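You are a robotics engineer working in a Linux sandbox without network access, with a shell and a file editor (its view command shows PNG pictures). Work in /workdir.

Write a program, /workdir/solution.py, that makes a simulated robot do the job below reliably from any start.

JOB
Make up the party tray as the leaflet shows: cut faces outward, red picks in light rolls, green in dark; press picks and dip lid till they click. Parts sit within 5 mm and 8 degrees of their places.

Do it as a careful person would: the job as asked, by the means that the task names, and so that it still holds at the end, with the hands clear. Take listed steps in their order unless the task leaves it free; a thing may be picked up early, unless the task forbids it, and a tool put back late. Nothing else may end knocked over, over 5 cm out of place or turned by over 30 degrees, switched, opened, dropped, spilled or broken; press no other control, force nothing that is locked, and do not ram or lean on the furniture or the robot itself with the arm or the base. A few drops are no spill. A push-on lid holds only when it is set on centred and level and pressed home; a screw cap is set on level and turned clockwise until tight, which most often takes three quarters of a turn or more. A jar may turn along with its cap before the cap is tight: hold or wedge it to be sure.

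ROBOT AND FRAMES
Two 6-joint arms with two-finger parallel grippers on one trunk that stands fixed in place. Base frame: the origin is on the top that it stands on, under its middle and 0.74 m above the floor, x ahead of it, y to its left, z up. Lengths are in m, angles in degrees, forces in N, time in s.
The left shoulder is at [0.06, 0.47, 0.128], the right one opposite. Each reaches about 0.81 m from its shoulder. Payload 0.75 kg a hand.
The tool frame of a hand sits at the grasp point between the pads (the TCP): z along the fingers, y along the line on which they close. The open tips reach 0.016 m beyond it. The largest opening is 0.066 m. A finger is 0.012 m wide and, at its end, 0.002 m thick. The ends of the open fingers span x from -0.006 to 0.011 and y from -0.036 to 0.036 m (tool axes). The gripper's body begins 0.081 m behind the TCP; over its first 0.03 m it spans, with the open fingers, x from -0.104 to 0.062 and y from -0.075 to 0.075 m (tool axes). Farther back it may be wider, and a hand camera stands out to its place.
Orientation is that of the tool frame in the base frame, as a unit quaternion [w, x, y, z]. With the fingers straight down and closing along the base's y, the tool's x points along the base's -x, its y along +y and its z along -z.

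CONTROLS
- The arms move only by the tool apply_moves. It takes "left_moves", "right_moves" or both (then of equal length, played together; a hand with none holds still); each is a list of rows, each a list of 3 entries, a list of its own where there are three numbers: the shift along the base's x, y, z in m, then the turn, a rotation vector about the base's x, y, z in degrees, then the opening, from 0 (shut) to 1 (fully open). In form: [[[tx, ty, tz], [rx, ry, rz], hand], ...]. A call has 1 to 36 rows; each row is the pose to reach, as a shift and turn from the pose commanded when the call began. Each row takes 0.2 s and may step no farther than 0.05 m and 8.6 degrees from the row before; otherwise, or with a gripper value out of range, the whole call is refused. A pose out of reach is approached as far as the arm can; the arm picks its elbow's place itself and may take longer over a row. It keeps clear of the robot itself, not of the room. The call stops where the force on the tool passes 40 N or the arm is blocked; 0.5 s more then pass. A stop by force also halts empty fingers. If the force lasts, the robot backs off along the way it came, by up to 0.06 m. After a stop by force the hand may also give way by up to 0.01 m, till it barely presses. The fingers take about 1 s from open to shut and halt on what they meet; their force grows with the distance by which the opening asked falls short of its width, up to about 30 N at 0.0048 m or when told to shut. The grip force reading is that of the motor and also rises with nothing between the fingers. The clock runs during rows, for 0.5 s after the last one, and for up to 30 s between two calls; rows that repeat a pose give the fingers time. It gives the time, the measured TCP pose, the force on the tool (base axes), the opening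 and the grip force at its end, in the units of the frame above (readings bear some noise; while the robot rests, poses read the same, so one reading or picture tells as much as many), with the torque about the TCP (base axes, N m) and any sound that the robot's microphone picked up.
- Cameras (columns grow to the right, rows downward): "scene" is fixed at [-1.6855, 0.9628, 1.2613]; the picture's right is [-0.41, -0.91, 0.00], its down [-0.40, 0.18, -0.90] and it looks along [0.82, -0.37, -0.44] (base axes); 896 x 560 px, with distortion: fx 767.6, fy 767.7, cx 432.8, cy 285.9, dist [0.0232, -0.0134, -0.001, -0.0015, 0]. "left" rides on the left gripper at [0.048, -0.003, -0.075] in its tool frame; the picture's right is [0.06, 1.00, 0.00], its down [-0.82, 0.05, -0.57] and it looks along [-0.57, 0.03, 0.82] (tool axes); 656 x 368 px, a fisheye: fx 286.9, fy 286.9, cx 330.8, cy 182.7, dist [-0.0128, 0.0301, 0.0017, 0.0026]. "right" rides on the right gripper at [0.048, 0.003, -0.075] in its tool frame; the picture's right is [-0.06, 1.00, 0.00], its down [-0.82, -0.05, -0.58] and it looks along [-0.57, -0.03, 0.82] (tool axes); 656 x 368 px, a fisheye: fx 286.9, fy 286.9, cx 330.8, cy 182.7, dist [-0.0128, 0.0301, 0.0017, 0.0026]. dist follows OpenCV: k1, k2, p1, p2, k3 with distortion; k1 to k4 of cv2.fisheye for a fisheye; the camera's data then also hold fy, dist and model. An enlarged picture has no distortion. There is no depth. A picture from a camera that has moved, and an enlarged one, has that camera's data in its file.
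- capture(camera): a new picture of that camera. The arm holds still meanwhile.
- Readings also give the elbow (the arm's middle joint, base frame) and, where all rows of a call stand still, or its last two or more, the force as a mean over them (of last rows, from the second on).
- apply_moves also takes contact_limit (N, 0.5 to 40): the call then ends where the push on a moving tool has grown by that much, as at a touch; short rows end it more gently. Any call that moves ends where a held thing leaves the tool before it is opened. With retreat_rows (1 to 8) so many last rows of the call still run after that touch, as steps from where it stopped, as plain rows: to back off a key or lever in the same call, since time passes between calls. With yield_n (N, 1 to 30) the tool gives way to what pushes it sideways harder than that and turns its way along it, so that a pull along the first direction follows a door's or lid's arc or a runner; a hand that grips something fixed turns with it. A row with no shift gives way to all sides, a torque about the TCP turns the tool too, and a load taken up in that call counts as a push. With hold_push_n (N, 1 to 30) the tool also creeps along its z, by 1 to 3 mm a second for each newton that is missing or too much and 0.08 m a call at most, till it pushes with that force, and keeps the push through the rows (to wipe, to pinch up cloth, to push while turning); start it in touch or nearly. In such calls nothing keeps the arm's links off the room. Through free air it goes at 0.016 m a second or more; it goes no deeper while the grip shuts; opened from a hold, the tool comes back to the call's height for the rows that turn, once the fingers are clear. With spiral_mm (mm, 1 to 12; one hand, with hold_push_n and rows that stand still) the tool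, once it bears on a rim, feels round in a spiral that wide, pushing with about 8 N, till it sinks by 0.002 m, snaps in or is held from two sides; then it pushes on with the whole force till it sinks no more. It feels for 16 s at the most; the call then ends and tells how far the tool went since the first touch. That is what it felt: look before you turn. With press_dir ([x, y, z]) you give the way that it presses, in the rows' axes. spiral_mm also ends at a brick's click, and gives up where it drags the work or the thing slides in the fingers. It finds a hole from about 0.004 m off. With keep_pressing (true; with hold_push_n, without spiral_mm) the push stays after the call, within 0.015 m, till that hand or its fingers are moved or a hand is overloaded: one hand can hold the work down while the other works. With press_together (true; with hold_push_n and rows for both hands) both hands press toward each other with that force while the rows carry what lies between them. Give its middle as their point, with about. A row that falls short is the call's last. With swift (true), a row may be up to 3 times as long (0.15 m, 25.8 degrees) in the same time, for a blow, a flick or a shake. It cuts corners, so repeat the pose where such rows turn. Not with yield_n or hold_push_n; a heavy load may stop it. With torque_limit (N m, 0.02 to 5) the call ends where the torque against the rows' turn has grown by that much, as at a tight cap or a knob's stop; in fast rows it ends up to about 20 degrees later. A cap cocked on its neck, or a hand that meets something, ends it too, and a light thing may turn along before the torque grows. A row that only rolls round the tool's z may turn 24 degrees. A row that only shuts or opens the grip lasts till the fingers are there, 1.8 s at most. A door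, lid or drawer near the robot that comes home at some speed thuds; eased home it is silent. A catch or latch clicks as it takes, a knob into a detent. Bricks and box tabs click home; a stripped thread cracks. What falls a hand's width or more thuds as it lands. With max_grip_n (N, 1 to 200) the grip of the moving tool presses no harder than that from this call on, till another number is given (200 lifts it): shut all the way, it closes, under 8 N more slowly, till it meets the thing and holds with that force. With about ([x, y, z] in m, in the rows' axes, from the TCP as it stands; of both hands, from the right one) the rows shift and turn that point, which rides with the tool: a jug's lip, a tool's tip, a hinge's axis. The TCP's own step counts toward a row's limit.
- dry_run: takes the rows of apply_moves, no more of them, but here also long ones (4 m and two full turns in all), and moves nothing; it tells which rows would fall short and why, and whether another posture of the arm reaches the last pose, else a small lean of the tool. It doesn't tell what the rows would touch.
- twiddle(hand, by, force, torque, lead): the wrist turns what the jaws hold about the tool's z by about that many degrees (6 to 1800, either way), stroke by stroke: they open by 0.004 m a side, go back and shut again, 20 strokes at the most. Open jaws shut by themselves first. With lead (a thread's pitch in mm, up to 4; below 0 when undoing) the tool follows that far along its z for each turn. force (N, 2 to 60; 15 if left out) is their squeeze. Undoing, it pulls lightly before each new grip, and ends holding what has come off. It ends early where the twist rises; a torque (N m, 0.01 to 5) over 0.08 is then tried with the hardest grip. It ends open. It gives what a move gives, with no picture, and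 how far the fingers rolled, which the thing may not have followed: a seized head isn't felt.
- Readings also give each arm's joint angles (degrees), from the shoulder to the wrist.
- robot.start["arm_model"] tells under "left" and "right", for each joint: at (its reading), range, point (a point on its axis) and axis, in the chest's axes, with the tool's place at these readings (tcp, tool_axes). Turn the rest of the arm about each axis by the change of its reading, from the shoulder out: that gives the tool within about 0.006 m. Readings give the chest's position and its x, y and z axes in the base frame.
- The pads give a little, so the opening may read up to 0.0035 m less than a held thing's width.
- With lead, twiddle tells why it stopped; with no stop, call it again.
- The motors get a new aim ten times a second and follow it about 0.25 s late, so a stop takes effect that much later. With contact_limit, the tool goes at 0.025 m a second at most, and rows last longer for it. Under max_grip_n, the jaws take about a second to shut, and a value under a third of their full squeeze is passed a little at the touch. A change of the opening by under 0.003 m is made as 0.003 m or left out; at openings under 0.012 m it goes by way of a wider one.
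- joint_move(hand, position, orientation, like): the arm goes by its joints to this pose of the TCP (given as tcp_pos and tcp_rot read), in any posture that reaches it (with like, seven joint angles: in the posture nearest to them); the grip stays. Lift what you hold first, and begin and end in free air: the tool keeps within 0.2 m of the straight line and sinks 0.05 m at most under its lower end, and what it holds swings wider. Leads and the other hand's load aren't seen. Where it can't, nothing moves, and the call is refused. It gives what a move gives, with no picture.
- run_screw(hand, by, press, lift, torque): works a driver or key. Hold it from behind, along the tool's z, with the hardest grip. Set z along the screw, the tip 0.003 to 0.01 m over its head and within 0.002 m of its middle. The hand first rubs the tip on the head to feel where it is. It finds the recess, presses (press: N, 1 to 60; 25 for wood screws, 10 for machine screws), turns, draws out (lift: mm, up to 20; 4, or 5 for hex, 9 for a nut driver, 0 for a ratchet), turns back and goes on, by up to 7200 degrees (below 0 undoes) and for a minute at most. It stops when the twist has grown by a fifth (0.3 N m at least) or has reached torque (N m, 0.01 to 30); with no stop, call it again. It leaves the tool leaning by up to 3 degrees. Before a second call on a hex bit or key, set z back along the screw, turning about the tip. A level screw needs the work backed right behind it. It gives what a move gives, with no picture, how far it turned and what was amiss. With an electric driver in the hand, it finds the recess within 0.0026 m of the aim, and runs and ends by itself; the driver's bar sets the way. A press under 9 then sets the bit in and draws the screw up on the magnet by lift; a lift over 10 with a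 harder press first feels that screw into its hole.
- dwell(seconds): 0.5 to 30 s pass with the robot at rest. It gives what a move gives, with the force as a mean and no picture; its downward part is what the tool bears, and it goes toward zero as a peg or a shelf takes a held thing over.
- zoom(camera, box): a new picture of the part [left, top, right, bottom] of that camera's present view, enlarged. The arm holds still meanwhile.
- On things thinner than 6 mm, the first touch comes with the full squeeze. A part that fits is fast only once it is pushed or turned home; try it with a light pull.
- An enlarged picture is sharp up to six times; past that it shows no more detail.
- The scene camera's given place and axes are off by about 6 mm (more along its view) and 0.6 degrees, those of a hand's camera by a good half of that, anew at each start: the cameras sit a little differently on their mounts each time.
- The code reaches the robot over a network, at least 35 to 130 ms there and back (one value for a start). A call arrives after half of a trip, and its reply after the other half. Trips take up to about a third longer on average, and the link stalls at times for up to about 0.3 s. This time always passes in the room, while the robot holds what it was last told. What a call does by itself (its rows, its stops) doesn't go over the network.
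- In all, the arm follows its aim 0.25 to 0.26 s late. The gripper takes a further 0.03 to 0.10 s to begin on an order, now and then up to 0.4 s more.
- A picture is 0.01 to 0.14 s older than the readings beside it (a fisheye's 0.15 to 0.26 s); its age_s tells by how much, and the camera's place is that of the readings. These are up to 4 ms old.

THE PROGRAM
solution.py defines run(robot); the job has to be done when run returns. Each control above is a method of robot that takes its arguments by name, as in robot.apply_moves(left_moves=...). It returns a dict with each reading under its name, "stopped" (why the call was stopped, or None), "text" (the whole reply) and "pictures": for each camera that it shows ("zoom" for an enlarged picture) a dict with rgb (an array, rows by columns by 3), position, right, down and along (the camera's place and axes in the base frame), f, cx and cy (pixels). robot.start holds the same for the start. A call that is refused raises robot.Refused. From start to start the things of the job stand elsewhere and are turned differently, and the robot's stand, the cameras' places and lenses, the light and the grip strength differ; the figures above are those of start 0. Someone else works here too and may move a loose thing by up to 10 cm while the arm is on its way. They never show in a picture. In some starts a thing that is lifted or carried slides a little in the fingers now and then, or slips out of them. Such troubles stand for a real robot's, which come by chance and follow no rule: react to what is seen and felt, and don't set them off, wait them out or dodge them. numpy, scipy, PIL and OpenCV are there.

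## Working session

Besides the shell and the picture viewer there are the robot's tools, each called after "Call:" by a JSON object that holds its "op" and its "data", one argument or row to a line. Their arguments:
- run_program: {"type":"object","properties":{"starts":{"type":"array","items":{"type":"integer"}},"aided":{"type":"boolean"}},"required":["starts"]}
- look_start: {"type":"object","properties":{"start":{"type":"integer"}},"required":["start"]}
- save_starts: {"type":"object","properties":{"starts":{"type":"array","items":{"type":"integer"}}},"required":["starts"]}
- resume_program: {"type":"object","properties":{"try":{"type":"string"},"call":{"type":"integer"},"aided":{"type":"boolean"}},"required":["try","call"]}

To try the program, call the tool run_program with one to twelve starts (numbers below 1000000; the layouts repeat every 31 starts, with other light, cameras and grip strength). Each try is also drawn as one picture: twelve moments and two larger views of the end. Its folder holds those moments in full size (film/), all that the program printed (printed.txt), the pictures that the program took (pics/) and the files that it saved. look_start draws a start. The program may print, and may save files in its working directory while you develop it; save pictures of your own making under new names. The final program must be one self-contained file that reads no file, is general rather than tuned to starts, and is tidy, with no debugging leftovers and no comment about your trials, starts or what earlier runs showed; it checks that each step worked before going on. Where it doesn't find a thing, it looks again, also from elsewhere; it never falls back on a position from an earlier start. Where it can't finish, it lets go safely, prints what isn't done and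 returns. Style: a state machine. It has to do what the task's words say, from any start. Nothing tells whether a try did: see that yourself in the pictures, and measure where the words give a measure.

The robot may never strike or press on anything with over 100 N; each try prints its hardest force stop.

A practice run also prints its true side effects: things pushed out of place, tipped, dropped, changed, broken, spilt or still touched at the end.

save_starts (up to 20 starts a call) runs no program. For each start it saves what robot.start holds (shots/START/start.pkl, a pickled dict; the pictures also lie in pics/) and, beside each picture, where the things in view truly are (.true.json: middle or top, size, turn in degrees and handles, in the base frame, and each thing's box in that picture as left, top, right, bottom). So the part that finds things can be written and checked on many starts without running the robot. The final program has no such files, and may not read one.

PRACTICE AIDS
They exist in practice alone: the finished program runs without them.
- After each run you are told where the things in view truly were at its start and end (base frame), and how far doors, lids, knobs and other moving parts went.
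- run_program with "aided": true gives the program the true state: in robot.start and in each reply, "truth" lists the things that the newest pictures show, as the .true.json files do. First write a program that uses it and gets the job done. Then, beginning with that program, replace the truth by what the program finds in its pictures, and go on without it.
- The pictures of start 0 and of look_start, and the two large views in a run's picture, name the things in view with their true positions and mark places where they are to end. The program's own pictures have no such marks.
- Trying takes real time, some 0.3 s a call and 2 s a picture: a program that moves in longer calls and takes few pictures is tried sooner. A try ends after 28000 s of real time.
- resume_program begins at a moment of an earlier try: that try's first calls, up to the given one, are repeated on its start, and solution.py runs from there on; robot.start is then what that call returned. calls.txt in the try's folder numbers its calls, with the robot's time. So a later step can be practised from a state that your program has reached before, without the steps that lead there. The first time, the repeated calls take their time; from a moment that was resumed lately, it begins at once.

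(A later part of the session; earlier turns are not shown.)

View /workdir/v/a.png

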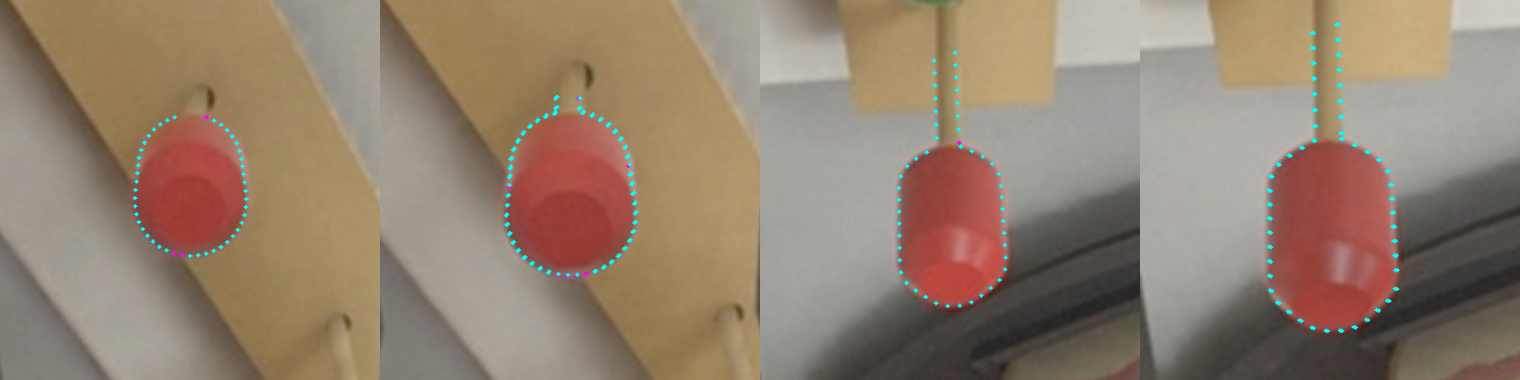

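```bash
cd /workdir && cat build.sh && wc -l src/*.py && ls runs | tail -20
```

```text
#!/bin/bash
# ./build.sh            final file
# ./build.sh dev [ckpt [STATE]]   with the tracer (optionally resuming from a checkpoint)
cd /workdir
if [ -n "$1" ]; then cat src/[0-9]*.py dev/devhooks.py > solution.py
  [ -n "$2" ] && echo "RESUME='$2'" >> solution.py
  [ -n "$3" ] && echo "FIRST='$3'" >> solution.py
else cat src/[0-9]*.py > solution.py; fi
python3 -m py_compile solution.py
   168 src/10_geometry.py
    67 src/20_kinematics.py
   198 src/30_picture.py
   116 src/35_overhead.py
   161 src/40_things.py
   270 src/45_parts.py
   200 src/50_arm.py
    84 src/55_calibration.py
   257 src/60_table.py
   163 src/70_planner.py
   352 src/80_job.py
  2036 total
037_start57
038_start23
039_start47
040_start57
041_start57
042_start62
042_start63
042_start64
042_start65
042_start66
043_start67
043_start68
043_start70
043_start73
043_start74
044_start75
044_start76
044_start77
044_start78
044_start79
```

```bash
cd /workdir && cat src/10_geometry.py src/20_kinematics.py src/30_picture.py
```

```text
"""Make up the party tray: dip, lid, light rolls, dark rolls, red picks, green picks.

The hand cameras survey the table and calibrate the arms against the platter. Every part is then
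found by fitting its shape to the edges in the pictures, looked at again before it is gripped,
lined up over its place by sight and checked once it has been let go. Lengths are in metres and
angles in radians unless a factor MM or DEG says otherwise.
"""

import re
import time
from collections import Counter, namedtuple
from contextlib import contextmanager, suppress
from enum import Enum, auto
from functools import cached_property
from itertools import product

import cv2
import numpy as np
from scipy.optimize import least_squares
from scipy.spatial import ConvexHull
from scipy.spatial.transform import Rotation

MM = 1e-3
DEG = np.pi / 180
UP = np.array([0.0, 0.0, 1.0])


class Trouble(Exception):
    """A step did not work out; the text says what was seen or felt."""


class Stopped(Trouble):
    """The robot ended a move early."""


# ---------------------------------------------------------------- geometry

def about(axis, angle):
    """Rotation matrices about the x, y or z axis, for an angle or an array of angles."""
    matrix = np.zeros(np.shape(angle) + (3, 3))
    a, b = (axis + 1) % 3, (axis + 2) % 3
    matrix[..., axis, axis] = 1
    matrix[..., a, a] = matrix[..., b, b] = np.cos(angle)
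    matrix[..., b, a] = np.sin(angle)
    matrix[..., a, b] = -np.sin(angle)
    return matrix


def rx(angle):
    return about(0, angle)


def ry(angle):
    return about(1, angle)


def rz(angle):
    return about(2, angle)


def rot(vector):
    return cv2.Rodrigues(np.array(vector, float))[0]


def rotvec(matrix):
    return Rotation.from_matrix(matrix).as_rotvec()


def norm(vector):
    return np.linalg.norm(vector, axis=-1)


def unit(vector):
    return np.asarray(vector, float) / (norm(vector)[..., None] + 1e-12)


def frame(rotation=np.eye(3), position=(0, 0, 0)):
    """A 4 x 4 pose, or an array of them."""
    pose = np.zeros(np.broadcast_shapes(np.shape(rotation)[:-2], np.shape(position)[:-1]) + (4, 4))
    pose[..., :3, :3], pose[..., :3, 3], pose[..., 3, 3] = rotation, position, 1
    return pose


def inv(pose):
    return np.linalg.inv(pose)


def apply(pose, points):
    """Points taken from the pose's frame into its parent's; each pose of an array takes them all."""
    origin = pose[..., :3, 3] if np.ndim(points) == 1 else pose[..., None, :3, 3]
    return np.asarray(points, float) @ np.swapaxes(pose[..., :3, :3], -1, -2) + origin


def shifted(pose, shift):
    return frame(pose[..., :3, :3], pose[..., :3, 3] + shift)


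def backed(pose, distance):
    """A tool pose drawn back along the fingers."""
    return shifted(pose, -distance * pose[..., :3, 2])


def nudged(pose, step):
    """The pose shifted by step[:3] and turned about its own origin by step[3:]."""
    return frame(rot(step[3:6]) @ pose[:3, :3], pose[:3, 3] + step[:3])


def between(a, b):
    """The step that nudges pose a into pose b."""
    return np.r_[b[:3, 3] - a[:3, 3], rotvec(b[:3, :3] @ a[:3, :3].T)]


def heading(vector):
    return np.arctan2(vector[..., 1], vector[..., 0])


def tilt_of(pose):
    return np.arccos(np.clip(pose[..., 2, 2], -1, 1))


def downward(yaw, lean=0.0):
    """Fingers down, camera facing along yaw, fingertips swung that way by lean."""
    return rz(yaw) @ ry(np.pi - lean)


def turns(count):
    return np.arange(count) * 2 * np.pi / count


def tilts(angles, count):
    """Rotations that tilt by each of the angles toward that many sides."""
    sides = rz(turns(count))[:, None]
    return (sides @ rx(np.atleast_1d(angles)) @ np.swapaxes(sides, -1, -2)).reshape(-1, 3, 3)


def lattice(*axes):
    """All combinations of the values given for each coordinate."""
    return np.stack(np.meshgrid(*axes, indexing="ij"), -1).reshape(-1, len(axes)).astype(float)


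def circle(radius, height=0.0, count=48):
    """Points on a level circle, and the outward direction at each."""
    outward = rz(turns(count))[:, :, 0]
    return outward * radius + UP * height, outward


def rectangle(half_x, half_y, middle, rotation=np.eye(3)):
    """Points on the sides of a rectangle, and the outward direction at each."""
    ends, sides = (np.linspace(-0.9, 0.9, int(half / 0.01) + 1) for half in (half_y, half_x))
    points = np.vstack([lattice([-1, 1], ends, [0]), lattice(sides, [-1, 1], [0])])
    return (points * [half_x, half_y, 0]) @ rotation.T + middle, np.trunc(points) @ rotation.T


def block(*spans):
    """Corners of a box from its spans in mm."""
    return lattice(*spans) * MM


def turned(*profile):
    """Corners of a round, convex piece from (radius, height) pairs in mm."""
    return np.vstack([circle(radius * MM, height * MM, 32)[0] for radius, height in profile])


def extruded(profile, half_length):
    """Corners of a piece from one half of its section, (x, z) in mm, drawn out along y."""
    return np.array([(sx * x, sy * half_length, z) for x, z in profile for sx in (-1, 1) for sy in (-1, 1)]) * MM


# -------------------------------------------------------------- kinematics

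class Linkage:
    """Six joints: waist, shoulder, elbow, forearm roll, wrist pitch, wrist roll."""

    LOW = np.array([-150, -60, 27, -100, 18, -166]) * DEG
    HIGH = np.array([150, 64, 165, 100, 119, 166]) * DEG
    STIFFNESS = np.array([150, 250, 280, 70, 130, 30])

    def __init__(self, start, side):
        model = start["arm_model"][side]
        point = np.array(model["point"])
        self.signs = np.array([-1, 1, 1, -1, 1, -1]) if side == "left" else np.ones(6)
        q = self.angles(model["at"])
        self.shoulder = point[1] + np.array(start["chest position"])
        self.upper = (rz(q[0]) @ ry(q[1])).T @ (point[3] - point[1]) * [1, 0, 1]
        self.fore = norm(point[5] - point[3])
        self.hand = norm(np.array(model["tcp"]) - point[5])

    def angles(self, reading):
        return np.array(reading)[[0, 1, 3, 4, 5, 6]] * self.signs * DEG

    def chain(self, q):
        """Tool pose, a point on each joint's axis, and the axes, for one set of angles or many."""
        q = np.moveaxis(q, -1, 0)
        waist = rz(q[0])
        arm = waist @ ry(q[1])
        elbow = self.shoulder + arm @ self.upper
        fore = arm @ ry(q[2])
        wrist = elbow + fore[..., 2] * self.fore
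        rolled = fore @ rz(q[3])
        hand = rolled @ ry(q[4])
        pose = frame(hand @ rz(q[5]), wrist + hand[..., 2] * self.hand)
        points = np.broadcast_arrays(self.shoulder, self.shoulder, elbow, wrist, wrist, wrist)
        axes = waist[..., 2], waist[..., 1], waist[..., 1], fore[..., 2], rolled[..., 1], hand[..., 2]
        return pose, np.array(points), np.array(axes)

    def forward(self, q):
        return self.chain(q)[0]

    def jacobian(self, q, point=(0, 0, 0)):
        pose, points, axes = self.chain(q)
        return np.vstack([np.cross(axes, apply(pose, point) - points).T, axes.T])

    def inverse(self, pose):
        """Joint angles for a pose or an array of poses; one out of reach leaves the elbow straight."""
        wrist = pose[..., :3, 3] - self.hand * pose[..., :3, 2] - self.shoulder
        upper, crook = norm(self.upper), np.arctan2(self.upper[0], self.upper[2])
        cosine = np.clip((norm(wrist) ** 2 - upper ** 2 - self.fore ** 2) / (2 * upper * self.fore), -1, 1)
        bend, waist = np.arccos(cosine), heading(wrist)
        lift = (np.arctan2(norm(wrist[..., :2]), wrist[..., 2]) - crook
                - np.arctan2(self.fore * np.sin(bend), upper + self.fore * cosine))
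        w = ry(-lift - bend - crook) @ rz(-waist) @ pose[..., :3, :3]
        return np.stack([waist, lift, bend + crook, heading(w[..., 2]), tilt_of(w),
                         np.arctan2(w[..., 2, 1], -w[..., 2, 0])], -1)

    def sag_and_stick(self, q):
        """How far each motor's aim leads it at rest, and the half width of its dead band."""
        pose, points, axes = self.chain(q)
        moment = (0.4 * (points[2] - points[1]) + 0.3 * (points[2] + points[3] - 2 * points[1])
                  + 0.9 * (apply(pose, [-0.01, 0, -0.11]) - points[1]))
        load = -9.81 * np.cross(moment, UP) @ axes[1]
        sag = np.array([0, -0.06 - 0.155 * load, -0.5, 0, -0.08, 0])
        stick = np.array([0.13, 0.2 + 0.085 * abs(load), 0.3, 0.15, 0.17, 0.15])
        return sag * DEG, stick * DEG


# ---------------------------------------------------------------- pictures

def ramp(image, low, high):
    return np.clip((image - low) / (high - low), 0, 1)


def camera_pose(data):
    axes = np.array([data["right"], data["down"], data["along"]], float).T
    return frame(rot(rotvec(axes)), data["position"])


def finger_points(points, width, side):
    """Points of a finger, given in mm from its pad, in the tool frame."""
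    return (np.array(points, float) * MM + [0, width / 2, 0]) * [1, side, 1]


class Picture:
    """An undistorted picture from a hand camera, with the hand's state when it was taken."""

    FINGER = (((-1.5, 0, 16.5), (9.2, 0, 16.5), (9.2, 0.5, 15), (-22, 5.7, -45), (19, 17.5, -28), (19, 3, -28)),
              ((19, 3, -28), (19, 70, -28), (-22, 5.7, -45), (25, 3, -50), (25, 70, -50), (-28, 7, -60)))

    def __init__(self, arm, rgb, f, centre):
        self.arm, self.q, self.width = arm, arm.q, arm.width
        self.rgb, self.f, self.centre = np.ascontiguousarray(rgb), f, np.array(centre)
        self.register()

    def register(self):
        """Place the picture by the arm's present calibration."""
        self.tool = self.arm.pose_at(self.q)
        self.camera = self.tool @ self.arm.mount
        self.eye = self.camera[:3, 3]

    def depth(self, points):
        return (points - self.eye) @ self.camera[:3, 2]

    def project(self, points):
        seen = (np.asarray(points) - self.eye) @ self.camera[:3, :3]
        return np.clip(seen[..., :2] / np.maximum(seen[..., 2:], 1e-3) * self.f + self.centre, -9000, 9000)

    def scale(self, point):
        """Pixels to a metre at that point."""
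        return self.f / max(self.depth(point), 0.02)

    def read(self, image, points):
        return self.sample(image, self.project(points))

    @staticmethod
    def sample(image, pixels):
        grid = np.asarray(pixels, np.float32)
        flat = grid.reshape(-1, grid.shape[-2], 2)
        values = cv2.remap(image, flat[..., 0], flat[..., 1], cv2.INTER_LINEAR, borderValue=0)
        return values.reshape(grid.shape[:-1] + image.shape[2:])

    def outline(self, points):
        """Mask of the convex hull of the points."""
        mask = np.zeros(self.rgb.shape[:2], np.uint8)
        hull = cv2.convexHull(self.project(points).astype(np.float32))
        return cv2.fillConvexPoly(mask, np.round(hull * 8).astype(np.int32), 1, shift=3)

    @cached_property
    def colour(self):
        """Red, green and blue, lightly smoothed and with the camera's colour cast taken out."""
        return cv2.GaussianBlur(self.rgb.astype(np.float32), (0, 0), 0.7) * self.arm.balance

    @cached_property
    def grey(self):
        return self.colour.mean(2)

    @cached_property
    def blue(self):
        return self.colour[..., 2].copy()

    @cached_property
    def green(self):
        return self.colour[..., 1] - self.colour[..., 0]

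    @cached_property
    def warm(self):
        """Bright where bread or filling is seen, dark on the grey and white things."""
        chroma = np.max([self.tint(0, 2), self.tint(1, 2), self.tint(0, 1)], 0)
        return 120 * ramp(chroma, 0.09, 0.26) + 50 * ramp(chroma, 0.3, 0.55)

    @cached_property
    def vivid(self):
        return np.dstack([self.colour, self.warm])

    @cached_property
    def clear(self):
        """Mask of what the fingers leave in view."""
        hidden = sum(self.outline(apply(self.tool, finger_points(part, self.width, side)))
                     for part in self.FINGER for side in (-1, 1))
        hidden[[0, -1]] = hidden[:, [0, -1]] = 1
        grow = 2 * int(self.f / 90) + 1
        return (cv2.dilate(hidden, np.ones((grow, grow), np.uint8)) == 0).astype(np.uint8)

    def tint(self, more, less):
        """By how much one colour channel outweighs another, as a logarithm."""
        return np.log((self.colour[..., more] + 8) / (self.colour[..., less] + 8))

    def normals(self, points, along, outward):
        """Pixels of points on edges, and the edges' normals in the picture."""
        pixels = self.project(points)
        tangent = self.project(points + 1e-4 * along) - pixels
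        normals = unit(tangent[:, ::-1] * [1, -1])
        facing = ((self.project(points + 1e-4 * outward) - pixels) * normals).sum(1)
        return pixels, normals * np.where(facing < 0, -1, 1)[:, None]

    def contour(self, pieces, count):
        """Points, pixels and normals along the outer contour of convex pieces."""
        rings = [piece[cv2.convexHull(self.project(piece).astype(np.float32), returnPoints=False)[:, 0]] for piece in pieces]
        corners = [self.project(ring) for ring in rings]
        sides = [np.roll(ring, -1, 0) - ring for ring in corners]
        outwards = [unit(side[:, ::-1] * [1, -1]) for side in sides]
        pitch = max(norm(side).sum() for side in sides) / count + 1e-6
        rows = []
        for k, ring in enumerate(rings):
            length = np.r_[0, np.cumsum(norm(sides[k]))]
            at = np.interp(np.arange(pitch / 2, length[-1], pitch), length, np.arange(len(length)))
            index = at.astype(int)
            points = ring[index] + (np.roll(ring, -1, 0) - ring)[index] * (at - index)[:, None]
            pixels = self.project(points)
            outer = np.ones(len(at), bool)
            for other in set(range(len(rings))) - {k}:
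                outer &= ((pixels[:, None] - corners[other]) * outwards[other]).sum(2).max(1) > 0
            rows.append(np.c_[points, pixels, outwards[k][index]][outer])
        return np.hsplit(np.vstack(rows), [3, 5])

    def edges(self, image, points, pixels, normals, reach, sign, faint, mask):
        """Seek the steepest step of the image along each normal.

        Each row of the result holds point, pixel found, normal and weight (0 where there is no step).
        A step is faint below that share of the brightness. Points that the mask hides are left out.
        """
        keep = self.sample(mask, pixels) > 0 if len(pixels) else []
        if not np.any(keep):
            return np.zeros((0, 8))
        points, pixels, normals = points[keep], pixels[keep], normals[keep]
        pitch = max(0.5, reach / 30)
        steps = np.arange(-reach - 2 * pitch, reach + 2.01 * pitch, pitch)
        lines = pixels[:, None] + steps[:, None] * normals[:, None]
        profile = self.sample(image, lines)
        slope = (profile[:, 2:] - profile[:, :-2]) / np.sqrt(2 * pitch)
        slope = norm(slope) if slope.ndim == 3 else slope * sign if sign else np.abs(slope)
        slope = slope * self.sample(mask, lines[:, 1:-1]) / (self.sample(self.grey, lines).mean(1, keepdims=True) + 8)
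        best = (slope * (1 - 0.3 * (steps[1:-1] / reach) ** 2))[:, 1:-1].argmax(1) + 1
        before, peak, after = (slope[np.arange(len(best)), best + k] for k in (-1, 0, 1))
        offset = steps[best + 1] + pitch * np.clip((before - after) / 2 / np.minimum(before - 2 * peak + after, -1e-9), -1, 1)
        found = pixels + offset[:, None] * normals
        cross = self.sample(image, found[:, None] + 1.5 * np.stack([normals, -normals, *(normals[:, ::-1] * [[[1, -1]], [[-1, 1]]])], 1))
        across, along = (norm((cross[:, k] - cross[:, k + 1]).reshape(len(found), -1)) for k in (0, 2))
        weight = np.where((peak > faint) & (along < 0.7 * across), np.minimum(1, peak / faint / 3), 0)
        return np.c_[points, found, normals, weight]


class Fit:
    """A pose moved until a shape's edges lie on the edges found in the pictures.

    match(pose, picture, reach) gives the edges. Spread says how far the hub may be from the guess
    (along the base's axes) and how far the shape may be turned (about its own axes). Share is the
    part of the visible edges that ended up on the shape.
    """

    def __init__(self, match, guess, pictures, reaches, spread, grain=0.6, hub=(0, 0, 0)):
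        hub = frame(position=hub)
        pose = guess = guess @ hub
        whiten = np.diag(1 / np.array(spread, float))
        whiten[3:, 3:] = whiten[3:, 3:] @ guess[:3, :3].T
        prior = whiten.T @ whiten
        self.count = self.share = 0
        for reach in reaches if pictures else ():
            found = [(picture, match(pose @ inv(hub), picture, reach * picture.f / 380)) for picture in pictures]
            found = [(picture, apply(inv(pose), rows[:, :3]), rows[:, 3:5], rows[:, 5:7], rows[:, 7])
                     for picture, rows in found]
            weight = np.concatenate([item[4] for item in found])
            tolerance = max(grain, reach / 6)
            for _ in range(4):
                misfit, slopes = self.linearised(pose, found)
                trust = weight / (1 + (misfit / tolerance) ** 2) / (3 * tolerance) ** 2
                gradient = slopes.T @ (trust * misfit) + prior @ between(guess, pose)
                pose = nudged(pose, -np.linalg.solve(slopes.T @ (slopes * trust[:, None]) + prior, gradient))
            self.count = int(np.sum((weight > 0) & (np.abs(misfit) < 2 * grain)))
            self.share = self.count / max(len(weight), 25)
        self.pose = pose @ inv(hub)

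    @staticmethod
    def linearised(pose, found):
        misfits, slopes = [], []
        for picture, points, pixels, normals, _ in found:
            points = apply(pose, points)
            flat = (picture.project(points) - picture.centre) / picture.f
            zoom = picture.f / np.maximum(picture.depth(points), 1e-3)
            pull = np.c_[normals, -(normals * flat).sum(1)] @ picture.camera[:3, :3].T * zoom[:, None]
            misfits.append(((flat * picture.f + picture.centre - pixels) * normals).sum(1))
            slopes.append(np.c_[pull, np.cross(points - pose[:3, 3], pull)])
        return np.concatenate(misfits), np.vstack(slopes)
```

```bash
cd /workdir && cat src/35_overhead.py src/40_things.py
```

```text
# ---------------------------------------------------- the table from above

class Grid:
    """Square cells over the table top; a map's rows run along y and its columns along x."""

    CELL, CORNER, SIZE = 0.002, np.array([-0.06, -0.62]), (420, 620)
    GROUND = np.stack(np.meshgrid(*map(np.arange, SIZE)), -1) * CELL + CORNER

    def cells(self, points):
        """Row and column of the cell under each point."""
        index = np.clip(np.rint((points[..., :2] - self.CORNER) / self.CELL).astype(int), 0, np.array(self.SIZE) - 1)
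        return index[..., 1], index[..., 0]

    def disc(self, radius):
        offsets = np.arange(-int(radius / self.CELL + 0.01), int(radius / self.CELL + 0.01) + 1) * self.CELL
        return (np.hypot(offsets, offsets[:, None]) <= radius + 1e-4).astype(np.float32)


class Relief(Grid):
    """The height of everything on the table, in one map for each of the margins kept round it."""

    MARGINS = np.array([0, 2, 4, 6, 10, 16, 24]) * MM

    def __init__(self, solids):
        top = np.zeros(self.SIZE[::-1], np.float32)
        for solid in solids:
            window = tuple(slice(index.min(), index.max() + 1) for index in self.cells(solid))
            ground, sides, faces = self.GROUND[window], ConvexHull(solid[:, :2]).equations, ConvexHull(solid).equations
            faces = faces[faces[:, 2] > 0.05]
            inside = (ground @ sides[:, :2].T + sides[:, 2]).max(2) < self.CELL / 4
            height = (-(ground @ faces[:, :2].T + faces[:, 3]) / faces[:, 2]).min(2)
            top[window] = np.maximum(top[window], inside * height)
        self.tops = np.dstack([cv2.dilate(top, np.uint8(self.disc(margin))) for margin in self.MARGINS])

    def under(self, points, margin=0.0):
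        """The greatest height within that margin of each point."""
        return self.tops[self.cells(points)][..., np.sum(self.MARGINS <= margin) - 1]

    def room(self, points, caution=1.0):
        """How many of the margins each set of points keeps: 0 if a point lies inside something.

        Caution is the share of a margin that a point also has to keep from what lies under it.
        """
        above = points[..., 2:] - self.tops[self.cells(points)]
        return (above > np.multiply.outer(caution, self.MARGINS)).all(-2).sum(-1)


class Overhead(Grid):
    """Maps of the table top, each merged from several pictures at one height."""

    def __init__(self, masks, relief):
        self.masks, self.relief = masks, relief
        self.worths = {}
        for picture in masks:
            away = np.dstack([self.GROUND - picture.eye[:2], np.full(self.SIZE[::-1], 0.03 - picture.eye[2])])
            distance = norm(away)
            fair = np.clip((-away[..., 2] / distance - 0.55) / 0.25, 0, 1) * np.clip((0.7 - distance) / 0.2, 0, 1)
            self.worths[picture] = np.float32(fair * (away @ picture.camera[:3, 2] > 0))

    def flat(self, picture, image, height):
        """The image as it falls on a level plane."""
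        lens = np.array([[picture.f, 0, picture.centre[0]], [0, picture.f, picture.centre[1]], [0, 0, 1]])
        plane = np.c_[np.eye(3)[:, :2] * self.CELL, np.r_[self.CORNER, height] - picture.eye]
        return cv2.warpPerspective(image, lens @ picture.camera[:3, :3].T @ plane, self.SIZE,
                                   flags=cv2.INTER_LINEAR | cv2.WARP_INVERSE_MAP)

    def worth(self, picture, height):
        """How well the picture shows each cell: 0 where it is hidden, far off or seen at a slant."""
        return self.worths[picture] * self.flat(picture, self.masks[picture], height)

    def patches(self, marks, heights, radius):
        """For each height, how fully a level disc is marked in all the pictures that see it."""
        disc = self.disc(radius) / self.disc(radius).sum()
        marked = {picture: marks(picture) for picture in self.masks}
        scores = {}
        for height in heights:
            worths = {picture: self.worth(picture, height) for picture in marked}
            total = sum(worths[picture] * self.flat(picture, image, height) for picture, image in marked.items())
            scores[height] = cv2.filter2D(total, -1, disc) / (cv2.filter2D(sum(worths.values()), -1, disc) + 0.1)
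        return scores

    def rings(self, heights, inner, outer):
        """For each height, how nearly the edges round a cell close to a circle between those radii."""
        band = self.disc(outer)
        offsets = np.arange(len(band)) - len(band) // 2
        spoke = offsets + 1j * offsets[:, None]
        band = band * (np.abs(spoke) * self.CELL > inner) * np.exp(2j * np.angle(spoke))
        arcs = [band * (np.cos(np.angle(spoke) - turn) > np.cos(np.pi / 8)) for turn in turns(8)]
        scores = {}
        for height in heights:
            total = weight = 0
            for picture in self.masks:
                worth = cv2.erode(self.worth(picture, height), np.ones((5, 5)))
                flat = np.log(cv2.GaussianBlur(self.flat(picture, picture.grey, height), (0, 0), 0.7) + 8)
                slope = cv2.Sobel(flat, -1, 1, 0) + 1j * cv2.Sobel(flat, -1, 0, 1)
                total = total + worth * slope ** 2 / (np.abs(slope) ** 2 + 0.1 ** 2)
                weight = weight + worth
            edges = total / (weight + 0.2)
            along = [sum(cv2.filter2D(np.float32(part(edges)), -1, np.float32(part(arc) / np.abs(arc).sum()))
                         for part in (np.real, np.imag)) for arc in arcs]
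            scores[height] = np.sort(along, 0)[:4].mean(0)
        return scores

    def peaks(self, scores, least, radius, count):
        """The best points of those maps where there is room on the table for a thing of that radius."""
        floor = self.relief.under(self.GROUND, 0.8 * radius)
        stack = np.array([score * (floor < height + 0.008) * (floor > height - 0.06) for height, score in scores.items()])
        score = stack.max(0) * (np.abs(self.GROUND - [0.39, 0]) < [0.36, 0.58]).all(2)
        for _ in range(count):
            cell = np.unravel_index(score.argmax(), score.shape)
            if score[cell] < least:
                return
            yield np.r_[self.GROUND[cell], list(scores)[stack[:, cell[0], cell[1]].argmax()]]
            score[norm(self.GROUND - self.GROUND[cell]) < radius + 0.015] = 0


# ------------------------------------------------------------------ things

class Thing:
    """Something made of convex pieces; its pose follows the base that it is attached to."""

    PIECES = ()
    HUB = np.zeros(3)

    def __init__(self, name):
        self.name = name
        self.base = self.local = None

    @property
    def pose(self):
        return self.local if self.base is None else self.base.pose @ self.local

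    @pose.setter
    def pose(self, pose):
        self.local = pose if self.base is None else inv(self.base.pose) @ pose

    def attach(self, base):
        pose, self.base = self.pose, base
        self.pose = pose

    @property
    def centre(self):
        return apply(self.pose, self.HUB)

    def solids(self):
        return [apply(self.pose, piece) for piece in self.PIECES]

    def fit(self, guess, masks, reaches, spread, grain=0.6, **options):
        """Fit the shape to the pictures, given with a mask of where each may show it."""
        return Fit(lambda pose, picture, reach: self.match(pose, picture, reach, masks[picture], **options),
                   guess, list(masks), reaches, spread, grain, self.HUB)

    @staticmethod
    def line(pose, picture, points, outward, normal=UP):
        """Points, pixels and normals of an edge that lies in the plane with that normal."""
        points, along, outward = apply(pose, points), np.cross(normal, outward) @ pose[:3, :3].T, outward @ pose[:3, :3].T
        return points, *picture.normals(points, along, outward)

    @staticmethod
    def mean_over(points, masks, image):
        """The mean of an image of each picture over the points that the masks show."""
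        shown = [(picture.read(image(picture), points), picture.read(mask, points)) for picture, mask in masks.items()]
        return sum((values * seen).sum() for values, seen in shown) / max(sum(int(seen.sum()) for _, seen in shown), 1)


class Fixture(Thing):
    """A large, flat thing that is lighter (SHADE 1) or darker (-1) than what lies round its rim."""

    RIM, NORMAL, SHADE = None, UP, 1

    def sweep(self, masks, places):
        """Of the places (x, y, yaw), the pose whose rim shows the best step in brightness."""
        poses = frame(rz(places[:, 2]), places * [1, 1, 0])
        inside, outside = (apply(poses, self.RIM[0] + self.RIM[1] * side * 0.009) for side in (-1, 1))
        score = 0
        for picture, mask in masks.items():
            image = np.dstack([np.log(picture.blue + 8), mask])
            within, without = picture.read(image, inside), picture.read(image, outside)
            step = np.clip(self.SHADE * (within - without)[..., 0], -0.15, 0.15)
            score = score + (step * (within[..., 1] * without[..., 1] > 0.99)).sum(1)
        return poses[np.argmax(score)]

    def match(self, pose, picture, reach, mask):
        return picture.edges(picture.blue, *self.line(pose, picture, *self.RIM, self.NORMAL), reach, 0, 0.02, mask)

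    def locate(self, masks, places):
        """Find the thing at one of the places."""
        fit = self.fit(self.sweep(masks, places), masks, (12, 8, 6, 4, 3), [0.02, 0.02, 1e-4, 1e-4, 1e-4, 0.1], 1.0)
        if fit.share > 0.35:
            self.pose = fit.pose
        elif self.local is None:
            raise Trouble(f"the {self.name} is not seen")


class Board(Fixture):
    RIM = rectangle(0.16, 0.14, [0, 0, 0.01])
    PIECES = (block((-160, 160), (-140, 140), (0, 10)),)


class RackBoard(Board):
    """The cutting board that carries the rack for the picks."""

    RACK = rectangle(0.015, 0.125, [0.1155, 0, 0.032])
    RIM = np.vstack([Board.RIM[0], RACK[0]]), np.vstack([Board.RIM[1], -RACK[1]])
    HOLES = lattice([0.1165], np.arange(-2.5, 3) * 0.042, [0.01])
    PIECES = (*Board.PIECES, block((100.5, 130.5), (-125, 125), (10, 32)))

    def wood(self, masks, places):
        """How warm the colour is where the rack would be, on the board that is at one of the places."""
        top = apply(self.sweep(masks, places), block((109, 116, 123), np.linspace(-115, 115, 12), [32]))
        return self.mean_over(top, masks, lambda picture: np.minimum(picture.tint(0, 2), 0.4))


class Leaflet(Fixture):
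    """The leaflet leans back from its lower edge, which is its y axis."""

    RIM = rectangle(0.15, 0.21, [0.075, 0, 0.135], ry(-60 * DEG))
    NORMAL = ry(-60 * DEG)[:, 2]
    PIECES = (np.vstack([block((-1, 195), (-210, 210), (0, 6)), block((149, 155), (-210, 210), (266,))]),)


def pocket_walls():
    """Points and outward directions along both shoulders of the platter's ring and pocket walls."""
    walls = [(points, outward * side) for side, (points, outward) in ((-1, circle(0.0215, 0.0095)), (1, circle(0.0258, 0.0103)))]
    along = np.linspace(-0.021, 0.021, 7)[:, None]
    for pocket, quarter in product(turns(6), range(4)):
        out, side = rz(pocket + quarter * np.pi / 2).T[:2]
        for facing, span in zip((-1, 1), (0.0283, 0.0318) if quarter % 2 else (0.027, 0.0306)):
            walls.append((rz(pocket) @ [0.088, 0, 0.0074] + span * out + along * side, np.tile(facing * out, (7, 1))))
    return tuple(np.vstack(part) for part in zip(*walls))


class Platter(Fixture):
    """The platter; its x axis points to the far pocket, and pocket k lies at k * 60 degrees."""

    RADIUS, FLOOR, POCKET = 0.146, 0.0035, 0.088
    RIM, SHADE = circle(RADIUS, 0.0145, 96), -1
    CREST, EDGE, WALLS = circle(0.1408, 0.016, 96), circle(0.128, FLOOR, 96), pocket_walls()
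    PIECES = (turned((146, 0), (146, 3.5)), turned((26, 0), (26, 10)),
              *(np.array([rz(turn + side * 7.5 * DEG) @ [r, 0, z] for side in (-1, 1) for r, z in
                          ((0.128, 0.003), (0.141, 0.016), (0.147, 0.016), (0.147, 0))]) for turn in turns(24)),
              *(apply(frame(rz(pocket)) @ frame(rz(quarter), [0.088, 0, 0]), block((27, 32), (-31, 31), (0, 9.5)))
                for pocket in turns(6) for quarter in turns(4)))

    @property
    def level(self):
        return frame(rz(heading(self.pose[:3, 0])), self.pose[:3, 3])

    def match(self, pose, picture, reach, mask, detail=4):
        """Edges found for the outer rim, its crest, the edge of the floor and the pocket walls."""
        edges = ((self.RIM, 1, 0.1, -9, 0.9), (self.CREST, 0, 0.04, -9, 9),
                 (self.EDGE, 0, 0.04, -9, 0.8), (self.WALLS, -1, 0.04, 0.2, 9))
        eye, rows = apply(inv(pose), picture.eye), []
        for (points, outward), sign, faint, least, most in edges[:detail]:
            facing = ((eye - points) * outward).sum(1) / (eye - points)[:, 2]
            shown = (facing > least) & (facing < most)
            rows.append(picture.edges(picture.grey, *self.line(pose, picture, points[shown], outward[shown]), reach, sign, faint, mask))
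        return np.vstack(rows)

    def find(self, masks, near, spread):
        """Fit the platter from a rough guess: its rim, its turn, then all edges, shaken for as long as that helps."""
        around = np.arange(-0.15, 0.15, 0.006)
        swept = self.sweep(masks, lattice(near[0, 3] + around, near[1, 3] + around, [heading(near[:3, 0])]))
        starts = [self.fit(swept, masks, reaches, spread, detail=detail).pose
                  for reaches, detail in (((25, 15, 8, 4, 3), 1), ((15, 8, 4, 3), 3))]
        fits = [self.fit(start @ frame(rz(turn)), masks, (6, 4), spread) for start in starts for turn in np.arange(-28, 30, 4) * DEG]
        guesses, best = [fit.pose for fit in sorted(fits, key=lambda fit: -fit.count)[:3]], None
        while True:
            fit = max((self.fit(guess, masks, (6, 5, 4, 3, 2, 1.5), spread, 0.4) for guess in guesses), key=lambda fit: fit.count)
            if best and fit.count <= best.count + 2:
                return best
            best = fit
            if best.share > 0.75:
                return best
            guesses = [nudged(best.pose, side * step) for side in (-1, 1) for step in np.diag([0.007] * 3 + [0.04] * 3)]
```

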